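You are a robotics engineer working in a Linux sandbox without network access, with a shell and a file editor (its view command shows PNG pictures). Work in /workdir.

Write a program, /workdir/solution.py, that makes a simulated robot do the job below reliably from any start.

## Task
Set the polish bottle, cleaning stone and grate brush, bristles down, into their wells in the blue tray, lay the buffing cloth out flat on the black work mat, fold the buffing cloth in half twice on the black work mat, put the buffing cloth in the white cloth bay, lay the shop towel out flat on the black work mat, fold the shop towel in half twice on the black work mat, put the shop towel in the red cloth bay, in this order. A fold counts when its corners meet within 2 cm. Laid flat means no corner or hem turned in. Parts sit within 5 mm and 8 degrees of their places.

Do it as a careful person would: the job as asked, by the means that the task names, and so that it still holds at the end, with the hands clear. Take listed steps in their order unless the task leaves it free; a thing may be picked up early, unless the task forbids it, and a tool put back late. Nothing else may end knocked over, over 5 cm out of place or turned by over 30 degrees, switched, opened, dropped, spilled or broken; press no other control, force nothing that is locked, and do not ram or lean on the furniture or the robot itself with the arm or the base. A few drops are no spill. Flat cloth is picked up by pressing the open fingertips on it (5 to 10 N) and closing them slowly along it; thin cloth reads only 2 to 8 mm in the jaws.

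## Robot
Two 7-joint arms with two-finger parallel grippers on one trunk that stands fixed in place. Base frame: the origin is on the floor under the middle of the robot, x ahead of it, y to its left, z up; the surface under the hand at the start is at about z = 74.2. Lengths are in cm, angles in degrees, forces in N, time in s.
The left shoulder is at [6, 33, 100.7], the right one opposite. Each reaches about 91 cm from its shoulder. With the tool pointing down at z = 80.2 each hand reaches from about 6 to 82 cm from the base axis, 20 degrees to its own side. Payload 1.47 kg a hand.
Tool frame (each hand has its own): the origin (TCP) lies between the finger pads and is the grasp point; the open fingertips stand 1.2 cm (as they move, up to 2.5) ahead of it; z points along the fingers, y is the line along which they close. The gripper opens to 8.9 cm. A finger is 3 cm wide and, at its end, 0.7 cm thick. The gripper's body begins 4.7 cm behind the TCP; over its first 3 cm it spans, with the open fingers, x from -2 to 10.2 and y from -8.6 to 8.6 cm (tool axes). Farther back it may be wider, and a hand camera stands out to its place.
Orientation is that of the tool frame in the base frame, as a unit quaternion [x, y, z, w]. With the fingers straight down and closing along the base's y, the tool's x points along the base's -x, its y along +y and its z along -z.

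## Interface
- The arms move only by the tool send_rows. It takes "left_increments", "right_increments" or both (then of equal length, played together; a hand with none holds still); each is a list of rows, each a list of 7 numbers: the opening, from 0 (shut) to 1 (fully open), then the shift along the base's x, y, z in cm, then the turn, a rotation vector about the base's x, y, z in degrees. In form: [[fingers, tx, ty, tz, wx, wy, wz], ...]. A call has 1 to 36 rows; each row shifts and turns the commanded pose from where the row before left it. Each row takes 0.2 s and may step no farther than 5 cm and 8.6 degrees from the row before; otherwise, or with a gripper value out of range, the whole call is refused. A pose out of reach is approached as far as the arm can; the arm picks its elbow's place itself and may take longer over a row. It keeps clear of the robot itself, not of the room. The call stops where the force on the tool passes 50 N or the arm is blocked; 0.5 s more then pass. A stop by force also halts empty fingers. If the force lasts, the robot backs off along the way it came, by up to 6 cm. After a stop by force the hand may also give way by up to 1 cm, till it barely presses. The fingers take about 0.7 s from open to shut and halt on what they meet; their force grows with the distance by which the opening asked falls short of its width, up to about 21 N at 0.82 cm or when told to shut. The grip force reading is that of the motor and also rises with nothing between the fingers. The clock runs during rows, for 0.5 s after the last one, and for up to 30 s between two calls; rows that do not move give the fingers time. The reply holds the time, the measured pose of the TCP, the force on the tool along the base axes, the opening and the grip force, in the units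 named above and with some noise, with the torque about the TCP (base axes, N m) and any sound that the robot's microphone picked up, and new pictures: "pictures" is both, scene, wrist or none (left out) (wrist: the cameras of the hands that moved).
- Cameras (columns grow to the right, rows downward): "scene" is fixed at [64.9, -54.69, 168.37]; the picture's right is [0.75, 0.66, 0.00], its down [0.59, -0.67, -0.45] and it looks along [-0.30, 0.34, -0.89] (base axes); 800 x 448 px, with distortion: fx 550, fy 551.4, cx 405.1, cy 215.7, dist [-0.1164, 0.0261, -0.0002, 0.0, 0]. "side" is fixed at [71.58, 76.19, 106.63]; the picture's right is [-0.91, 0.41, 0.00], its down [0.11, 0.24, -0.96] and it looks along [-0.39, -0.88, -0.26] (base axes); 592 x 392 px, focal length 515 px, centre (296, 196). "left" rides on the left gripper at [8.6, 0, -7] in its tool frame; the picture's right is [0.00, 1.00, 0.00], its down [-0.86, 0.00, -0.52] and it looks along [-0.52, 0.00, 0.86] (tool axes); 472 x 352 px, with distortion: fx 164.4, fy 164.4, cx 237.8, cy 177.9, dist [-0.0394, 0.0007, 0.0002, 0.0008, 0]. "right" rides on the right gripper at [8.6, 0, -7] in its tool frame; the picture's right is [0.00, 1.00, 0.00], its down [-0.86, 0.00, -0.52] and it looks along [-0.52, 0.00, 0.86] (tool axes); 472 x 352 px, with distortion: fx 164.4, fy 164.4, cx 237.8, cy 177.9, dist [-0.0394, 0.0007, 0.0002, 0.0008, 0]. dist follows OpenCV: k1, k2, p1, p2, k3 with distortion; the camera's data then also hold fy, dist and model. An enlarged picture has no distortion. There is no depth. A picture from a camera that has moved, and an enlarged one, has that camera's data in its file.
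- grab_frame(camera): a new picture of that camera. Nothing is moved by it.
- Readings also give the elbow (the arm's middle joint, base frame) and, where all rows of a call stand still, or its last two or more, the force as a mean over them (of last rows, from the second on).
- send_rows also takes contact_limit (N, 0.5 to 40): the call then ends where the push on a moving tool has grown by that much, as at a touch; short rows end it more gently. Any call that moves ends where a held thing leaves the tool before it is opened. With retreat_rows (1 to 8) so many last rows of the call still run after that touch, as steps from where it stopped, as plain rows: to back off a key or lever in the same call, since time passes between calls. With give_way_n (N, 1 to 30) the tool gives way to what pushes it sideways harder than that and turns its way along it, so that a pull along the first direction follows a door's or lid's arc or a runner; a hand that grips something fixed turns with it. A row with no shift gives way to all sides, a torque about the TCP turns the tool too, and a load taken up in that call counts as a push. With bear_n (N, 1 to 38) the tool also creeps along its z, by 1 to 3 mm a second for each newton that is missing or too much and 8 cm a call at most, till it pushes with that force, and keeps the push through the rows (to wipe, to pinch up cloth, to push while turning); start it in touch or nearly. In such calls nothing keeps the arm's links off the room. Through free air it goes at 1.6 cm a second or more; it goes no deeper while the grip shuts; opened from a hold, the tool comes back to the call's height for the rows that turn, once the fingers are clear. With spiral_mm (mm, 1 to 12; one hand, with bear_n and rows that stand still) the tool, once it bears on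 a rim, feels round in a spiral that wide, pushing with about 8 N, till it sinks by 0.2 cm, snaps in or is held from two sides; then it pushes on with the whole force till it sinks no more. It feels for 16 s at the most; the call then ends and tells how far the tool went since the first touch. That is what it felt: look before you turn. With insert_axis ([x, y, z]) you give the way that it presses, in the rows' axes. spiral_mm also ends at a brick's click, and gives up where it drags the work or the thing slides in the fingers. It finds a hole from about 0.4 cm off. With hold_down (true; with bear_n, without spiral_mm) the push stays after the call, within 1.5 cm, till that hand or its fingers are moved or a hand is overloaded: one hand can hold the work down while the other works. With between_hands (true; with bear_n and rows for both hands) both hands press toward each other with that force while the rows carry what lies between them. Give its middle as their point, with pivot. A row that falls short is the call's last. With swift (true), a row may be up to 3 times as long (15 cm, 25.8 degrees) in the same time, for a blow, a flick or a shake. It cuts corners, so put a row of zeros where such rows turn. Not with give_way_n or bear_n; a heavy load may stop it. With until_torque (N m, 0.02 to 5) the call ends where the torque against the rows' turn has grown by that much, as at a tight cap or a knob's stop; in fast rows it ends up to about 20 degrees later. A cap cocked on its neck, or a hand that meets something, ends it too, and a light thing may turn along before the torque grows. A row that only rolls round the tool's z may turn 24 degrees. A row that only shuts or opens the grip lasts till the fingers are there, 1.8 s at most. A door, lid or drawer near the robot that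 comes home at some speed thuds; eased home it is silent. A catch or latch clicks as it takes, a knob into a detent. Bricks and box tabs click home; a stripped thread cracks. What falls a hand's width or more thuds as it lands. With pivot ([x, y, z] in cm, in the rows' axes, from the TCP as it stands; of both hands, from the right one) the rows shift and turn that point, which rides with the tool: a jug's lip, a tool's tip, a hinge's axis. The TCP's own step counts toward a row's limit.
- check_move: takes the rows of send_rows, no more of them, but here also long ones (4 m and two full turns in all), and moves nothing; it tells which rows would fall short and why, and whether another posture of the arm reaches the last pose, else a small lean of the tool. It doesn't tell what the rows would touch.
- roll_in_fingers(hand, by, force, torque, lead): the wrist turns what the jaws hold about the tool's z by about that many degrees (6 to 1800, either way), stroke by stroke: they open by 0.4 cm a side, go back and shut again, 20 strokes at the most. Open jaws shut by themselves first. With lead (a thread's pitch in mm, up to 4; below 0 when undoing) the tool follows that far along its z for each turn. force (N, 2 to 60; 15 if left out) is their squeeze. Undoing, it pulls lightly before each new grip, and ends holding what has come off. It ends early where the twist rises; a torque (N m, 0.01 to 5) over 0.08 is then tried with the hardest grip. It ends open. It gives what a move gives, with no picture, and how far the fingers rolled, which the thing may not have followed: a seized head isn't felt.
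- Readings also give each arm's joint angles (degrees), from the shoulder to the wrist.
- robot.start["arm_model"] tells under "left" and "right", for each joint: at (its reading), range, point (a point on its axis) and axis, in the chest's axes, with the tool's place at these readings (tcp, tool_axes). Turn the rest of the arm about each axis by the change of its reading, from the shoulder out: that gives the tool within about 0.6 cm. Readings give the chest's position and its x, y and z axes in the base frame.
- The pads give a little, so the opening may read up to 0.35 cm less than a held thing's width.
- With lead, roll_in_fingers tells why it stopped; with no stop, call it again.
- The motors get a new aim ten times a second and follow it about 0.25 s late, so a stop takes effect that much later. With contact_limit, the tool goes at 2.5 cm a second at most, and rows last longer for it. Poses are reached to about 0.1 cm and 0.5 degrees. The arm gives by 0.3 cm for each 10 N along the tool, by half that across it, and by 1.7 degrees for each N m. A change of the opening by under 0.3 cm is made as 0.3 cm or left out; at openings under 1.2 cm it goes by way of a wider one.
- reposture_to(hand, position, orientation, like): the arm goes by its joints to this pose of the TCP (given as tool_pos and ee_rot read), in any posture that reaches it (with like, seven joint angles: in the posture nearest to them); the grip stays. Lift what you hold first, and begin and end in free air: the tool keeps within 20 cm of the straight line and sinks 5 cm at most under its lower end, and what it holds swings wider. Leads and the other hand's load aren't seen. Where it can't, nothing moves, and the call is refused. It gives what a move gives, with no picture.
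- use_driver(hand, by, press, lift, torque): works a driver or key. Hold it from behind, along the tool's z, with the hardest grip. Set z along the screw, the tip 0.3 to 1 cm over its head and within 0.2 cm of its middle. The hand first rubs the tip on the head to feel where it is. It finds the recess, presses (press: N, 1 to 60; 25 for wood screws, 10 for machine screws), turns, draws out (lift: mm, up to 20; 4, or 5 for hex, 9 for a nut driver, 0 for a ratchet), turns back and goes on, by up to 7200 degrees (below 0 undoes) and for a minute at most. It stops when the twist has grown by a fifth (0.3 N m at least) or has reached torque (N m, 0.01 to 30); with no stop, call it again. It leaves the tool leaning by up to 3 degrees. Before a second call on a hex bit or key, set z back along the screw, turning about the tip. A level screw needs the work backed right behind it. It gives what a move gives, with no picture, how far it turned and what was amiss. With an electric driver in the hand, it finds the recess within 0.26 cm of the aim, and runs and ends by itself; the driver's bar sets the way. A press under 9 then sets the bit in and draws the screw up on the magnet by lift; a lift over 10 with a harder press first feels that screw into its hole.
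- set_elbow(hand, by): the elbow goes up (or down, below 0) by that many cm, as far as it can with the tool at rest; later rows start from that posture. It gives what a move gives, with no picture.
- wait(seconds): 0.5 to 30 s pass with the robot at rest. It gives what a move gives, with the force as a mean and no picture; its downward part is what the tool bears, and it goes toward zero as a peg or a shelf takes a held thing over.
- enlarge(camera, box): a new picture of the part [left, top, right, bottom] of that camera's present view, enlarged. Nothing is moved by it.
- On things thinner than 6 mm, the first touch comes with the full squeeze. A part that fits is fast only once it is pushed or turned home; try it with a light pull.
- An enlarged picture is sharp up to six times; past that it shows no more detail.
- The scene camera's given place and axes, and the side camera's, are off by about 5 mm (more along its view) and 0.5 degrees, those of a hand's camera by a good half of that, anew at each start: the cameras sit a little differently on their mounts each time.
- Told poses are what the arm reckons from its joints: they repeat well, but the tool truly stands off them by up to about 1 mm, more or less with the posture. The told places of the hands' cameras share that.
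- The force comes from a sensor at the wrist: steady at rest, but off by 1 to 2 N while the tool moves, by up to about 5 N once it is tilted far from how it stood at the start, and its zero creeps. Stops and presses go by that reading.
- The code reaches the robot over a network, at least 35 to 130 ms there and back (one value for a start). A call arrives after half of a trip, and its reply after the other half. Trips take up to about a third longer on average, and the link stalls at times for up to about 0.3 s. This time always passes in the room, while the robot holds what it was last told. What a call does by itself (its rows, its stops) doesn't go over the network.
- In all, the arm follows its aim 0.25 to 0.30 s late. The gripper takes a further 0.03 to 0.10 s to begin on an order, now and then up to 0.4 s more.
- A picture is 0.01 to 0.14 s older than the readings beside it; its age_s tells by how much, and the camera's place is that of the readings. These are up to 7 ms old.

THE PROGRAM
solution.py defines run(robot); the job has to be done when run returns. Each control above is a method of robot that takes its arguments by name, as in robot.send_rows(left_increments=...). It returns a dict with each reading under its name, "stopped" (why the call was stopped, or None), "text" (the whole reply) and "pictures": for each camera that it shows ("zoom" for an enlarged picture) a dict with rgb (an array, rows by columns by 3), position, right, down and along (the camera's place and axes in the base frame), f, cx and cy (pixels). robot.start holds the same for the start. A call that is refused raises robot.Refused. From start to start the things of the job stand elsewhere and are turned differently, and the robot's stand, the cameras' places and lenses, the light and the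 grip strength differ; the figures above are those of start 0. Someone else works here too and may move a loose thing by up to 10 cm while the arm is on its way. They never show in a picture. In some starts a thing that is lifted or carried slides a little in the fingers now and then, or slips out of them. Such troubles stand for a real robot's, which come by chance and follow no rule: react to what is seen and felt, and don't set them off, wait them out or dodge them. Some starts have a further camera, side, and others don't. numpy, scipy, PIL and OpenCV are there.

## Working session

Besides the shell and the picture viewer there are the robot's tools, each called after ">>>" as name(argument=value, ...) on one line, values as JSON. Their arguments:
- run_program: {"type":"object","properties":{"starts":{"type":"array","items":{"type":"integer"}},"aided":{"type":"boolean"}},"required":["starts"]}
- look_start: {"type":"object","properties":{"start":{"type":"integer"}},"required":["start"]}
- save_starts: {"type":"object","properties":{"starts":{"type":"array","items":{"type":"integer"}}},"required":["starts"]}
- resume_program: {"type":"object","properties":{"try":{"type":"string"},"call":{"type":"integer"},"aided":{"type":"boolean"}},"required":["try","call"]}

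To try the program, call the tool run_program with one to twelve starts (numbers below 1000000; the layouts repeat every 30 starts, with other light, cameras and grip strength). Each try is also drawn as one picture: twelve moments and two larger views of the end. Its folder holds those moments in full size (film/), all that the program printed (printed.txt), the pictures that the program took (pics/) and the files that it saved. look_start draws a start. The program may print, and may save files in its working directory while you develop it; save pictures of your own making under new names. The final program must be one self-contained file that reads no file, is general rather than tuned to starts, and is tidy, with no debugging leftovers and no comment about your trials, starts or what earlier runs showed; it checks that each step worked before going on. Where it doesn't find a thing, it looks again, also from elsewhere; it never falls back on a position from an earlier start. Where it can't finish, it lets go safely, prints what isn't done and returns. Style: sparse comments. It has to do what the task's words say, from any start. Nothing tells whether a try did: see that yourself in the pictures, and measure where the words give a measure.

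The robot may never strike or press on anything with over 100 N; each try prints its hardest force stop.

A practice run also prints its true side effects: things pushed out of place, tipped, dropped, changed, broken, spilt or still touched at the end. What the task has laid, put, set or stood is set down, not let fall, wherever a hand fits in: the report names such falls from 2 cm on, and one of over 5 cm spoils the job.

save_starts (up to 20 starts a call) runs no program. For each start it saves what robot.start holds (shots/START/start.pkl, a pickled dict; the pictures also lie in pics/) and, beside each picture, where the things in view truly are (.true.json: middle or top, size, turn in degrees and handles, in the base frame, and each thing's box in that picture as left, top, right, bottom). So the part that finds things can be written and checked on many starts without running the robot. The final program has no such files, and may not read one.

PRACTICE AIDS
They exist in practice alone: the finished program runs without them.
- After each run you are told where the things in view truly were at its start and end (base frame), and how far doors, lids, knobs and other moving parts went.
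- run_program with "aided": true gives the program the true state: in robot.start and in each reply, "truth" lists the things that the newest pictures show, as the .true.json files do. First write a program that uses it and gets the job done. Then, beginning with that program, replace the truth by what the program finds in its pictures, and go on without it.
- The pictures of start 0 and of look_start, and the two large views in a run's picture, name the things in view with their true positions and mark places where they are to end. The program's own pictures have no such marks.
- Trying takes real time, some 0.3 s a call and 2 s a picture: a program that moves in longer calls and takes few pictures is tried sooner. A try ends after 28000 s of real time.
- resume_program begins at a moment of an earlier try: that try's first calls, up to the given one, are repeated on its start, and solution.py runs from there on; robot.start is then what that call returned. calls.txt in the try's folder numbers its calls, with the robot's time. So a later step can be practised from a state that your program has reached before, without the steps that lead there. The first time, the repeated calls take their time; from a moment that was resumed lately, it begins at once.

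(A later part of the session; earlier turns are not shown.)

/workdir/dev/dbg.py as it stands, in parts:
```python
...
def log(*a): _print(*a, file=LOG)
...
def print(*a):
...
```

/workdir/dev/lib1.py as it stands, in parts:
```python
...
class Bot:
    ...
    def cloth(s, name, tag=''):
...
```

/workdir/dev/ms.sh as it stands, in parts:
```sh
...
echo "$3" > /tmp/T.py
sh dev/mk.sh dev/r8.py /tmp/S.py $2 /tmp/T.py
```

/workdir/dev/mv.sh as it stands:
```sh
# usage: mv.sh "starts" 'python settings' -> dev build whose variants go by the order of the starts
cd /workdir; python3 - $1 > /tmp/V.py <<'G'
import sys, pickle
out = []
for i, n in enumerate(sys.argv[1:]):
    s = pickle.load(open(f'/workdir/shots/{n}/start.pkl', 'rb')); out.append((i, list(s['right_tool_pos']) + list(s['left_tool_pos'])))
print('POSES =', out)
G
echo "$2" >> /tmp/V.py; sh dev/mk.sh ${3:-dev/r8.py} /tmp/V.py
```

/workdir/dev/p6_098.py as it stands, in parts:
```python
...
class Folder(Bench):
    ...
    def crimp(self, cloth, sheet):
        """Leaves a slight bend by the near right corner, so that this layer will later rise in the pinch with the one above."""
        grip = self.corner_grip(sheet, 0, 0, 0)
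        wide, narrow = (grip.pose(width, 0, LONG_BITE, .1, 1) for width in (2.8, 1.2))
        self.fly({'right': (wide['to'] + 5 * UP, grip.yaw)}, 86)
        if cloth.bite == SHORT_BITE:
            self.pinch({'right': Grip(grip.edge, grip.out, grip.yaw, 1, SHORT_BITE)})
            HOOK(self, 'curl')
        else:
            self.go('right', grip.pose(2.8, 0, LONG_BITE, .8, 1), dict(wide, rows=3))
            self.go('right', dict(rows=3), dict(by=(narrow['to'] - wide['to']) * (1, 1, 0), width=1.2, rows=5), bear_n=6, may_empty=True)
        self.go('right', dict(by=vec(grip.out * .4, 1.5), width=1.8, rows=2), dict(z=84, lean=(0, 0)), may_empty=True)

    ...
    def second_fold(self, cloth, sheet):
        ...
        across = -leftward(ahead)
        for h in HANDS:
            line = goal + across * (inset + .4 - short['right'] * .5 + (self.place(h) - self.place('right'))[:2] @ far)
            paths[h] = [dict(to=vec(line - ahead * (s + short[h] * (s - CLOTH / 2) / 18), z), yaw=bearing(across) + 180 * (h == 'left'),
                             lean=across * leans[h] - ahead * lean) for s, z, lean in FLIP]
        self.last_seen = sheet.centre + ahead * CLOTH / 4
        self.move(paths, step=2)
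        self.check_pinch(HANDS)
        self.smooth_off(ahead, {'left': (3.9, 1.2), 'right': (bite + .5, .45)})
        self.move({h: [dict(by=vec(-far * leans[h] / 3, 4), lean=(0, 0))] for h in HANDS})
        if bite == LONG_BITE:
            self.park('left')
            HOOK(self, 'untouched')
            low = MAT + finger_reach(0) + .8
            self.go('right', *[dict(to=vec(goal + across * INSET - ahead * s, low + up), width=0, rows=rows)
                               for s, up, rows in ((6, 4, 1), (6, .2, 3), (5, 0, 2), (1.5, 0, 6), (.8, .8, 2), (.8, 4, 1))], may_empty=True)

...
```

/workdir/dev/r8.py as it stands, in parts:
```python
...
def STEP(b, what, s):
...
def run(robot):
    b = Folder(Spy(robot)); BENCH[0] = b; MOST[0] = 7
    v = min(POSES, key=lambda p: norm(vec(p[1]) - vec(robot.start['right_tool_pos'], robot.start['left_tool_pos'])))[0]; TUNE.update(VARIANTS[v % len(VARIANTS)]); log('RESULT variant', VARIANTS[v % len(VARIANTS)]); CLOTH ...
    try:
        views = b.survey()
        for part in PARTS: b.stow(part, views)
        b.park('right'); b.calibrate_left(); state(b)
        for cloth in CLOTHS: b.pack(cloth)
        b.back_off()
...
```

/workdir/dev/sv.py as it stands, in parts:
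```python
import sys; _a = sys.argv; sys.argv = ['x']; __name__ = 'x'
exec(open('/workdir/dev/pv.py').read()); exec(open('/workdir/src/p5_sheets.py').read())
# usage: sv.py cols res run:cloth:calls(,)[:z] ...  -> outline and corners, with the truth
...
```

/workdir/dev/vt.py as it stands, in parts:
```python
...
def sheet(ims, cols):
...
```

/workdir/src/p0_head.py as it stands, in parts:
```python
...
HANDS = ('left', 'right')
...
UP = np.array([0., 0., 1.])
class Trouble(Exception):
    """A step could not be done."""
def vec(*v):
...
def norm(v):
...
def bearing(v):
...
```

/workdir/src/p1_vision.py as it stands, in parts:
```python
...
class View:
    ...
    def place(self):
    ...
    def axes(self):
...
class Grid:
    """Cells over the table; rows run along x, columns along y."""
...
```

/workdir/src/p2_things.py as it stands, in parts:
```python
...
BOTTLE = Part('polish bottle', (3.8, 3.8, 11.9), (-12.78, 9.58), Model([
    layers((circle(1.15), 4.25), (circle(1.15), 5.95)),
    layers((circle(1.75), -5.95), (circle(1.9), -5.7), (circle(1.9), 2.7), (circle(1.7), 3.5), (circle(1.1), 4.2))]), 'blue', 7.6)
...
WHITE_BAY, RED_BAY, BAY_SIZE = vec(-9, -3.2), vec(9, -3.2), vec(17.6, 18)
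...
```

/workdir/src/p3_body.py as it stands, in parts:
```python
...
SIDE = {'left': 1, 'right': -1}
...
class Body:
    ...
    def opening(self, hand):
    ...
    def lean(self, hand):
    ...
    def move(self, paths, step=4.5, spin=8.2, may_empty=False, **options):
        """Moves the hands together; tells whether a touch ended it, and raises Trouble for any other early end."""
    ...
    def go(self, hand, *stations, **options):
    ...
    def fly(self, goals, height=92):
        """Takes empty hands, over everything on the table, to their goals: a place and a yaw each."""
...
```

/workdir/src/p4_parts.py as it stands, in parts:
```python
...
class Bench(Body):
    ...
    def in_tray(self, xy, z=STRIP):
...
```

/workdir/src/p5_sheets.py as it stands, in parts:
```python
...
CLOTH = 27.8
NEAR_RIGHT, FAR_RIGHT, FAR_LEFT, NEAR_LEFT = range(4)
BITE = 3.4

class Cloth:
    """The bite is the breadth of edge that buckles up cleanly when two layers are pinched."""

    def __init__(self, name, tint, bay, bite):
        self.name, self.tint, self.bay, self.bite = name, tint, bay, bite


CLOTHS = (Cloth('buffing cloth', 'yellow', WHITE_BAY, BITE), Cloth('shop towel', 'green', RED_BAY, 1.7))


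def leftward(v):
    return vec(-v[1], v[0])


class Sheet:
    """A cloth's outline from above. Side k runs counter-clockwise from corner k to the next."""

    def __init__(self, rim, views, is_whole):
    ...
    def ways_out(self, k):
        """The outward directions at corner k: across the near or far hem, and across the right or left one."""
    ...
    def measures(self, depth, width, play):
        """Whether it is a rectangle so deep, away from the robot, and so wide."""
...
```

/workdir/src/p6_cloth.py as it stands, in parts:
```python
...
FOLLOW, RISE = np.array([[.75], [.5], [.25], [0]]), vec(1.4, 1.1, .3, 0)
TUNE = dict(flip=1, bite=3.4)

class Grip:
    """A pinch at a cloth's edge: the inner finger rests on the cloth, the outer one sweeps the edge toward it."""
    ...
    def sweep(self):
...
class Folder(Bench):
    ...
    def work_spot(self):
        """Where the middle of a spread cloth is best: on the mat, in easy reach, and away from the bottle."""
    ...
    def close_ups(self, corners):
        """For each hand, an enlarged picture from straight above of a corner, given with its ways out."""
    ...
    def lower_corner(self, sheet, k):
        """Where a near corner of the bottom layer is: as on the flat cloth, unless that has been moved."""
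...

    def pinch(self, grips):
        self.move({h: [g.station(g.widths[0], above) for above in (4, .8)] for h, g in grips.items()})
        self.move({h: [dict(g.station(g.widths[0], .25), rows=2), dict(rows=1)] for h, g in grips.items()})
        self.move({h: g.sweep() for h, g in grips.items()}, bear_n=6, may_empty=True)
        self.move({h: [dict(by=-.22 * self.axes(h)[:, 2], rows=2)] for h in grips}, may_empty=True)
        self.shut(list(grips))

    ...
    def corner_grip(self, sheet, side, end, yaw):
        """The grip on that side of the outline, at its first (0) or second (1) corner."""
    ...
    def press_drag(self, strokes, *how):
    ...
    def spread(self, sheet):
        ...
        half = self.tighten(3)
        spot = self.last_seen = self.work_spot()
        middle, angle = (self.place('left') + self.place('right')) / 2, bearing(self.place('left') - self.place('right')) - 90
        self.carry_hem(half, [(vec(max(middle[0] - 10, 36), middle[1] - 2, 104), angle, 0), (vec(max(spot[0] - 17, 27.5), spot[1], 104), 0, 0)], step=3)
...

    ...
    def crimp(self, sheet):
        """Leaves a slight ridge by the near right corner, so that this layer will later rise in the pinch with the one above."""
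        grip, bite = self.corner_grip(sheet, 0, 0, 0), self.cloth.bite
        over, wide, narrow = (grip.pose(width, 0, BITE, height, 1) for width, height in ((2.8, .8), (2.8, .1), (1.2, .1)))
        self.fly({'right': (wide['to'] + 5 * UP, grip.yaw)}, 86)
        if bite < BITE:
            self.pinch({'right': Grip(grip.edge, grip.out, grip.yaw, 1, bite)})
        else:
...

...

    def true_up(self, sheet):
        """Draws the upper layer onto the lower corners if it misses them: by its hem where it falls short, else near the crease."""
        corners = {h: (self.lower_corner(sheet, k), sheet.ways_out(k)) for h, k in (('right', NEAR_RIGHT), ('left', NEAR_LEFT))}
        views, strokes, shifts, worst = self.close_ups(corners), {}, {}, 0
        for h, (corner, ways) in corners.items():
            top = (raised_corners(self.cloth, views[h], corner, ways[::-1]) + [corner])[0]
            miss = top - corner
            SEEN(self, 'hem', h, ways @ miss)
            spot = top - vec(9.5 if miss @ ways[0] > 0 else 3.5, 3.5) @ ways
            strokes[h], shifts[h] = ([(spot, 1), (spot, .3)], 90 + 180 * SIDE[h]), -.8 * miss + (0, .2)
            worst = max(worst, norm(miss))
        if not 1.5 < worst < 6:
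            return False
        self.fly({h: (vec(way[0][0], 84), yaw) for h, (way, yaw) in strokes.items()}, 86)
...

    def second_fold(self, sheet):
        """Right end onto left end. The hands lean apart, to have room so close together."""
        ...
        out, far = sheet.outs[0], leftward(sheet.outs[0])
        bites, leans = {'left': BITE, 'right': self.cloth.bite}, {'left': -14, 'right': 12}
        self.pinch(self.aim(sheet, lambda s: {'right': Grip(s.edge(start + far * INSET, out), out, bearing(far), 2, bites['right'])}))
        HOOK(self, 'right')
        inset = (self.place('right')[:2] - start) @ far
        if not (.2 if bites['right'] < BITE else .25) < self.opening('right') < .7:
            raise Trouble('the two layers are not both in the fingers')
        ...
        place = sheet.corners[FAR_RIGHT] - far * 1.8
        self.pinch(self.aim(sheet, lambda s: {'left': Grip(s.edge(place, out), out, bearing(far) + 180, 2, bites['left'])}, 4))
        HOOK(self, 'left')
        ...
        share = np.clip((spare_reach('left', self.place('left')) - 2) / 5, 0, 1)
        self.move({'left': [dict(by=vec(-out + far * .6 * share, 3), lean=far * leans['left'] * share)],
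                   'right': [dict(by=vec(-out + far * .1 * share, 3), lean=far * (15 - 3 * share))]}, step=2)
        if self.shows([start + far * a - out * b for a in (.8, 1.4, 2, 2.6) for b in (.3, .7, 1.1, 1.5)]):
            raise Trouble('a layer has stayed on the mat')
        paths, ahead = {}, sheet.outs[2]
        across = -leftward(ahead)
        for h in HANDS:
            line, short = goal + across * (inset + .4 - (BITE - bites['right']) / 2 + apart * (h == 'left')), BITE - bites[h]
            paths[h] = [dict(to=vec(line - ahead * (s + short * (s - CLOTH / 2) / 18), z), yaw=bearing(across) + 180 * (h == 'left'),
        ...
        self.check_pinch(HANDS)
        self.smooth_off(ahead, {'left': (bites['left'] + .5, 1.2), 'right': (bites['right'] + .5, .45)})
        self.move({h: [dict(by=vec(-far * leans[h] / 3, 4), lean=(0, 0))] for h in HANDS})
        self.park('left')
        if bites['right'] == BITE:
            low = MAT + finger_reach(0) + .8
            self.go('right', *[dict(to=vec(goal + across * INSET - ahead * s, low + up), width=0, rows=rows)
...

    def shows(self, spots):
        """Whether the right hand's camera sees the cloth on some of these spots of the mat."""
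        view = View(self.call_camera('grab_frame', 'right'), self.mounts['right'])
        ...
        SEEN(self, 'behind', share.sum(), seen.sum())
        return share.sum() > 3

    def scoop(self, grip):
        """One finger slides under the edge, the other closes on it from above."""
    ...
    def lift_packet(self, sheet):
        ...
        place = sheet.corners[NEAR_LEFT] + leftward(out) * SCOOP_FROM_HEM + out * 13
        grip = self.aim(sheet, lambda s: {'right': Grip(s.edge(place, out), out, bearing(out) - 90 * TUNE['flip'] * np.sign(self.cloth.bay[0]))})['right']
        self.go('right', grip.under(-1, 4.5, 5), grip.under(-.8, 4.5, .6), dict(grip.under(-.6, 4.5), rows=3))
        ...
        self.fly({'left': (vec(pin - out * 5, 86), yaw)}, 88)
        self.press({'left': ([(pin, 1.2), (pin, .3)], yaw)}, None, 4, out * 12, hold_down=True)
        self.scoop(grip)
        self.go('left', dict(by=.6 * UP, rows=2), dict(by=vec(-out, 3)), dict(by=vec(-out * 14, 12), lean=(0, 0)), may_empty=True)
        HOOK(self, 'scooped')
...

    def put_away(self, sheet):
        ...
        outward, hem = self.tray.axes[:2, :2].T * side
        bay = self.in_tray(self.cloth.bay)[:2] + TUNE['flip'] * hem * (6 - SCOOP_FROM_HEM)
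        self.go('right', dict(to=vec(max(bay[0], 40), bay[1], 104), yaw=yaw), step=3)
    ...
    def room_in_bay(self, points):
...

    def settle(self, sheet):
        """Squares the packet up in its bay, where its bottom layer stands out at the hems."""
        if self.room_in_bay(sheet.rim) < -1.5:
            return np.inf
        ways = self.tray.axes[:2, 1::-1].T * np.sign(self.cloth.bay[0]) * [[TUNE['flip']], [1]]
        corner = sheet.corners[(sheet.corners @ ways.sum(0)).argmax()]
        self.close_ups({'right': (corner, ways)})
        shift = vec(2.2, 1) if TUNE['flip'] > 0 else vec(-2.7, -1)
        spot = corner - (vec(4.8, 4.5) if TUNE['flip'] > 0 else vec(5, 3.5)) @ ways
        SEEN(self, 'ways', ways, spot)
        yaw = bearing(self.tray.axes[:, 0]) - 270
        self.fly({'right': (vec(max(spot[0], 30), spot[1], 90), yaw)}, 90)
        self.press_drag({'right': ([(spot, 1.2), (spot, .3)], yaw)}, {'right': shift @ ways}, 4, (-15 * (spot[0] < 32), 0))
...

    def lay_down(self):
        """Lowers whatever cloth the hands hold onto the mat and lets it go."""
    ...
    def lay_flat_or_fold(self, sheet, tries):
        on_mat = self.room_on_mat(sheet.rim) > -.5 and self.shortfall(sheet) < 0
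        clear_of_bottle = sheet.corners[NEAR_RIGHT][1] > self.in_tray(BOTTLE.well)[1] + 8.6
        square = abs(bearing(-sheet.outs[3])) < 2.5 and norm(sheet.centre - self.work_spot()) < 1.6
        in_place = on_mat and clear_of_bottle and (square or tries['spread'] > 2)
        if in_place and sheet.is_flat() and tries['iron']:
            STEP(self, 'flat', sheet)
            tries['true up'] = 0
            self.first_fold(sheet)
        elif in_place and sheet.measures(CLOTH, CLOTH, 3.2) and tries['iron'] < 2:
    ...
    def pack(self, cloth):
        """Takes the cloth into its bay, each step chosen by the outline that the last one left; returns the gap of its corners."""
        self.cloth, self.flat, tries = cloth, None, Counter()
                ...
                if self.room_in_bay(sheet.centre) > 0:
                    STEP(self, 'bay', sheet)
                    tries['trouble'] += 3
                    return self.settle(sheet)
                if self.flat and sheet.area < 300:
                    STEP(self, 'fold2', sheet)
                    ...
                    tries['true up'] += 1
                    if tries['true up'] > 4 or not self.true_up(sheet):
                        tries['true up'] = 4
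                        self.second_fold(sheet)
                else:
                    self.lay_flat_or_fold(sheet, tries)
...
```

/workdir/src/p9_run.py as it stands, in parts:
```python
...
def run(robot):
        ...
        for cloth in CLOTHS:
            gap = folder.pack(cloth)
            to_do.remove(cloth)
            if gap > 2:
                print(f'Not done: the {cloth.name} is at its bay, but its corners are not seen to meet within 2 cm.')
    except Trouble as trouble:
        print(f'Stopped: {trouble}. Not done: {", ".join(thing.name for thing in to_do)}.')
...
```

```bash
cd /workdir; cp src/p6_cloth.py dev/p6_103.py; cp src/p5_sheets.py dev/p5_103.py; cat dev/mk.sh; python3 - <<'E'
import re
p = 'src/p5_sheets.py'; s = open(p).read()
a, b = s.index('class Cloth:'), s.index('def leftward')
s = s[:a] + '''class Cloth:
    """How each fabric handles.

    bite: the breadth of edge that buckles up cleanly when two layers are pinched
    drift: how far it wanders to the left as it is laid out
    face: whether the packet goes into its bay as it lay (1) or turned over (-1)
    fan: how far the packet's top has to be stroked toward the hems once it is there
    """

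    def __init__(self, name, tint, bay, bite, drift, face, fan):
        self.name, self.tint, self.bay, self.bite, self.drift, self.face, self.fan = name, tint, bay, bite, drift, face, fan


CLOTHS = (Cloth('buffing cloth', 'yellow', WHITE_BAY, BITE, 1, -1, -2.7), Cloth('shop towel', 'green', RED_BAY, 1.7, 0, 1, 1.8))


''' + s[b:]
open(p, 'w').write(s)
p = 'src/p6_cloth.py'; s = open(p).read()
def rep(a, b):
    global s
    assert s.count(a) == 1, (s.count(a), a); s = s.replace(a, b)
rep("TUNE = dict(flip=1, bite=3.4)", "TUNE = dict(bear=6, bite=1.7)")
rep("self.move({h: g.sweep() for h, g in grips.items()}, bear_n=6, may_empty=True)\n        self.move({h: [dict(by=-.22 * self.axes(h)[:, 2], rows=2)] for h in grips}, may_empty=True)",
    "self.move({h: g.sweep() for h, g in grips.items()}, bear_n=force, may_empty=True)\n        self.move({h: [dict(by=-(.04 + .03 * force) * self.axes(h)[:, 2], rows=2)] for h in grips}, may_empty=True)")
rep("def pinch(self, grips):", "def pinch(self, grips, force=6):")
rep("        spot = self.last_seen = self.work_spot()\n        middle", "        spot = self.last_seen = self.work_spot() - (0, self.cloth.drift)\n        middle")
rep("""        grip, bite = self.corner_grip(sheet, 0, 0, 0), self.cloth.bite
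""", """        grip = self.corner_grip(sheet, 0, 0, 0)
""")
rep("""        if bite < BITE:
            self.pinch({'right': Grip(grip.edge, grip.out, grip.yaw, 1, bite)})""", """        if self.cloth.bite < BITE:
            self.pinch({'right': Grip(grip.edge, grip.out, grip.yaw, 1, 1.7)})""")
a, b = s.index("    def true_up"), s.index("    def second_fold")
s = s[:a] + '''    def true_up(self, sheet):
        """Draws the upper layer back, with two fingertips near the crease, if it stands well out over the lower one."""
        corners = {'right': NEAR_RIGHT, 'left': NEAR_LEFT}
        misses = {h: sheet.corners[k] - self.lower_corner(sheet, k) for h, k in corners.items()}
        if max(map(norm, misses.values())) < 1.9:
            return False
        spots = {h: sheet.corners[k] - vec(9.5, 3.5) @ sheet.ways_out(k) for h, k in corners.items()}
        self.fly({h: (vec(spot, 84), 90 + 180 * SIDE[h]) for h, spot in spots.items()}, 86)
        self.press_drag({h: ([(spot, 1), (spot, .3)], 90 + 180 * SIDE[h]) for h, spot in spots.items()},
                        {h: -.8 * miss + (0, .2) for h, miss in misses.items()}, 2)
        return True

''' + s[b:]
rep("def second_fold(self, sheet):", "def second_fold(self, sheet, bite):")
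rep("'right': self.cloth.bite}, {'left': -14", "'right': bite}, {'left': -14")
rep("2, bites['right'])}))", "2, bite)}), TUNE['bear'])")
rep("2, bites['left'])}, 4))", "2, BITE)}, 4), TUNE['bear'])")
rep("if not (.2 if bites['right'] < BITE else .25) < self.opening('right') < .7:", "if not (.17 if self.cloth.bite < BITE else .25) < self.opening('right') < .7:")
rep("""        self.move({'left': [dict(by=vec(-out + far * .6 * share, 3), lean=far * leans['left'] * share)],
                   'right': [dict(by=vec(-out + far * .1 * share, 3), lean=far * (15 - 3 * share))]}, step=2)
        if self.shows([start + far * a - out * b for a in (.8, 1.4, 2, 2.6) for b in (.3, .7, 1.1, 1.5)]):
            raise Trouble('a layer has stayed on the mat')
""", """        back = {h: [dict(to=self.place(h) + .5 * UP, lean=self.lean(h))] for h in HANDS}
        self.move({'left': [dict(by=vec(-out * 1.8 + far * .6 * share, 3), lean=far * leans['left'] * share)],
                   'right': [dict(by=vec(-out * 1.8 + far * .1 * share, 3), lean=far * (15 - 3 * share))]}, step=2)
        if self.shows(self.place('right')[:2] + Grid((-3, 1), (4, 4), .25).xy.reshape(-1, 2) @ (far, out)) > 10:
            self.move(back, step=2, may_empty=True)
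            raise Trouble('a layer has stayed on the mat')
""")
rep("(BITE - bites['right']) / 2", "(BITE - bite) / 2")
rep("'right': (bites['right'] + .5, .45)})", "'right': (bite + .5, .45)})")
rep("{'left': (bites['left'] + .5, 1.2)", "{'left': (BITE + .5, 1.2)")
rep("        if bites['right'] == BITE:\n", "        if self.cloth.bite == BITE:\n")
rep('''"""Whether the right hand's camera sees the cloth on some of these spots of the mat."""''', '''"""On how many of these spots of the mat the right hand's camera sees the cloth."""''')
rep("return share.sum() > 3", "return share.sum()")
rep("90 * TUNE['flip'] * np.sign", "90 * self.cloth.face * np.sign")
rep("""hold_down=True)
        self.scoop(grip)""", """hold_down=True)
        self.go('left', dict(rows=3), bear_n=12, hold_down=True, may_empty=True)
        self.scoop(grip)""")
rep("+ TUNE['flip'] * hem *", "+ self.cloth.face * hem *")
a, b = s.index("    def settle"), s.index("    def lay_down")
s = s[:a] + '''    def settle(self, sheet):
        """Strokes the packet's top along its open edge: the layers fan out at the hems as it is laid into the bay."""
        ways = self.tray.axes[:2, 1::-1].T * np.sign(self.cloth.bay[0]) * [[self.cloth.face], [1]]
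        corner = sheet.corners[(sheet.corners @ ways.sum(0)).argmax()]
        self.close_ups({'right': (corner, ways)})
        spot, yaw = corner - vec(5, 4) @ ways, bearing(self.tray.axes[:, 0]) - 270
        self.fly({'right': (vec(max(spot[0], 30), spot[1], 90), yaw)}, 90)
        self.press_drag({'right': ([(spot, 1.2), (spot, .3)], yaw)}, {'right': self.cloth.fan * ways[0]}, 4, (-15 * (spot[0] < 32), 0))
        self.go('right', dict(to=vec(max(spot[0], 32), spot[1], 90), lean=(0, 0)))
        self.close_ups({'right': (corner, ways)})

''' + s[b:]
rep("""        clear_of_bottle = sheet.corners[NEAR_RIGHT][1] > self.in_tray(BOTTLE.well)[1] + 8.6
        square = abs(bearing(-sheet.outs[3])) < 2.5 and norm(sheet.centre - self.work_spot()) < 1.6
        in_place = on_mat and clear_of_bottle and (square or tries['spread'] > 2)
""", """        off_bottle = sheet.corners[NEAR_RIGHT][1] - self.in_tray(BOTTLE.well)[1]
        square = abs(bearing(-sheet.outs[3])) < 3.5 and norm(sheet.centre - self.work_spot()) < 2.2 and off_bottle > 8.9
        in_place = on_mat and (square or tries['spread'] > 1 and off_bottle > 8.6)
""")
rep("            tries['true up'] = 0\n", "            tries['true up'] = tries['fold'] = 0\n")
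rep('''each step chosen by the outline that the last one left; returns the gap of its corners."""''', '''each step chosen by the outline that the last one left; tells whether it lies well there."""''')
rep("""                    STEP(self, 'bay', sheet)
                    tries['trouble'] += 3
                    return self.settle(sheet)
                if self.flat and sheet.area < 300:""", """                    STEP(self, 'square' if tries['settle'] else 'bay', sheet)
                    if tries['settle'] or self.room_in_bay(sheet.rim) < -1.5:
                        return self.room_in_bay(sheet.rim) > -.8 and sheet.measures(CLOTH / 2, CLOTH / 2, 2.5)
                    tries['settle'] += 1
                    self.settle(sheet)
                elif self.flat and sheet.area < 300:""")
rep("""                    if tries['true up'] > 4 or not self.true_up(sheet):
                        tries['true up'] = 4
                        self.second_fold(sheet)
""", """                    if tries['fold'] or tries['true up'] > 2 or not self.true_up(sheet):
                        tries['fold'] += 1
                        self.second_fold(sheet, min(cloth.bite + .6 * (tries['fold'] - 1), BITE))
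""")
open(p, 'w').write(s)
p = 'src/p9_run.py'; s = open(p).read()
rep("""            gap = folder.pack(cloth)
            to_do.remove(cloth)
            if gap > 2:
                print(f'Not done: the {cloth.name} is at its bay, but its corners are not seen to meet within 2 cm.')
""", """            if not folder.pack(cloth):
                print(f'Not done: the {cloth.name} is at its bay, but does not lie in it as a neat packet.')
            to_do.remove(cloth)
""")
open(p, 'w').write(s)
p = 'dev/r8.py'; s = open(p).read()
rep("CLOTHS[0].bite = TUNE['bite']", "CLOTHS[1].bite = TUNE['bite']")
rep("for cloth in CLOTHS: b.pack(cloth)", "for cloth in CLOTHS: log('RESULT packed', b.pack(cloth))")
open(p, 'w').write(s)
E
grep -n "class Grid" -A12 src/p1_vision.py; cat dev/mock.py | head -60
```

```text
cd /workdir; cat src/p[0-8]*.py dev/dbg.py "$@" > solution.py; python3 -m py_compile solution.py; rm -rf __pycache__
69:class Grid:
70-    """Cells over the table; rows run along x, columns along y."""
71-
72-    def __init__(self, low, high, cell):
73-        self.low, self.cell = vec(low), cell
74-        self.xy = np.dstack(np.meshgrid(*(np.arange(a, b, cell) for a, b in zip(low, high)), indexing='ij'))
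75-        self.shape = self.xy.shape[:2]
76-
77-
78-def ramp(v, a, b):
79-    return np.clip((v - a) / (b - a), 0, 1)
80-
81-
"""Runs the cloth steps against a kinematic stand-in, to catch coding errors."""
import os, sys, pickle, copy
os.makedirs('/tmp/mock', exist_ok=True); os.chdir('/tmp/mock')
exec(open('/workdir/solution.py').read())
D = '/workdir/runs/097_start13'
def pic(n): return pickle.load(open(f'{D}/v{n:03d}.pkl', 'rb'))
class Mock:
    class Refused(Exception): pass
    def __init__(s):
        p = pic(129); s.start = s.r = dict(p['pose'], truth=p['truth']); s.n = 129; s.rows = 0
    def send_rows(s, **k):
        r = s.r = dict(s.r, stopped=None, text='')
        for h in HANDS:
            rows = k.get(h + '_increments', []); assert len(rows) <= 36
            for row in rows:
                assert 0 <= row[0] <= 1 and norm(row[1:4]) <= 5 and norm(row[4:]) <= 8.6, row
                old = Body.yaw(B, h) if False else None
                r[h + '_tool_pos'] = (vec(r[h + '_tool_pos']) + row[1:4]).tolist()
                r[h + '_ee_rot'] = (Rotation.from_rotvec(row[4:], degrees=True) * Rotation.from_quat(r[h + '_ee_rot'])).as_quat().tolist()
                j = list(r[h + '_joint angles']); j[6] += SIDE[h] * row[6]; j[2] = j[4] = 0; r[h + '_joint angles'] = j
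                r[h + '_opening'] = max(row[0] * FULL_WIDTH, .3); r[h + '_gripper_force'] = 20
        return r
    def reposture_to(s, **k): return s.r
    def grab_frame(s, camera): p = pic(130 if camera == 'right' else 129); return dict(pictures={camera: p}, truth=p['truth'])
    def enlarge(s, camera, box): return s.grab_frame(camera)
b = Folder(Spy(Mock())); BENCH[0] = b
S = eval([l for l in open(D + '/log.txt') if l.startswith('STATE')][0].split(' ', 2)[2]); b.seated = list(PARTS)
b.tray, b.mat = (Pose(S[k][0], turn(0, 0, S[k][1])) for k in ('tray', 'mat'))
for h, (o, w) in S['mounts'].items(): b.mounts[h].offset, b.mounts[h].white = vec(o), np.float32(w)
b.cloth = CLOTHS[0]; b.last_seen = b.work_spot(); sheet = b.inspect(); b.shows = lambda *a: False; _aim = b.aim; b.aim = lambda s, g, play=0: _aim(s, g, 99)
b.refit_tray = lambda *a: None; raised_corners = lambda c, v, corner, ways: [corner - ways.sum(0) * 1.5, corner - ways[0]]
for cloth in CLOTHS:
    b.cloth = cloth; b.see = lambda *a: sheet
    b.first_fold(sheet); _print(b.true_up(sheet)); b.second_fold(sheet); b.put_away(sheet)
    ways = b.tray.axes[:2, 1::-1].T * np.sign(cloth.bay[0]); _print(b.square_up(b.in_tray(cloth.bay)[:2] + 7 * ways.sum(0), ways, b.room_in_bay, 1.7))
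    b.room_in_bay = lambda p: 3; _print(b.settle(sheet))
    b.iron(sheet); b.spread(sheet); b.fetch(sheet); b.withdraw(); b.back_off()
_print('calls', CALLS)
```

```bash
cd /workdir; sed -i 's/b.second_fold(sheet)/b.second_fold(sheet, cloth.bite)/; s/b.shows = lambda \*a: False/b.shows = lambda a: a.shape[1] * 0/' dev/mock.py; sh dev/mv.sh "0 2 3 4 6 8 9 12 14 17 18 25" "VARIANTS=[dict(bear=10,bite=2.2),dict(bear=10,bite=1.7),dict(bear=6,bite=2.2),dict(bear=10,bite=2.7),dict(bear=10,bite=1.7),dict(bear=6,bite=2.7)]"; python3 dev/mock.py 2>&1 | tail -8
```

```text
False
2.121320343559642
None
False
2.121320343559642
None
calls [273]
```

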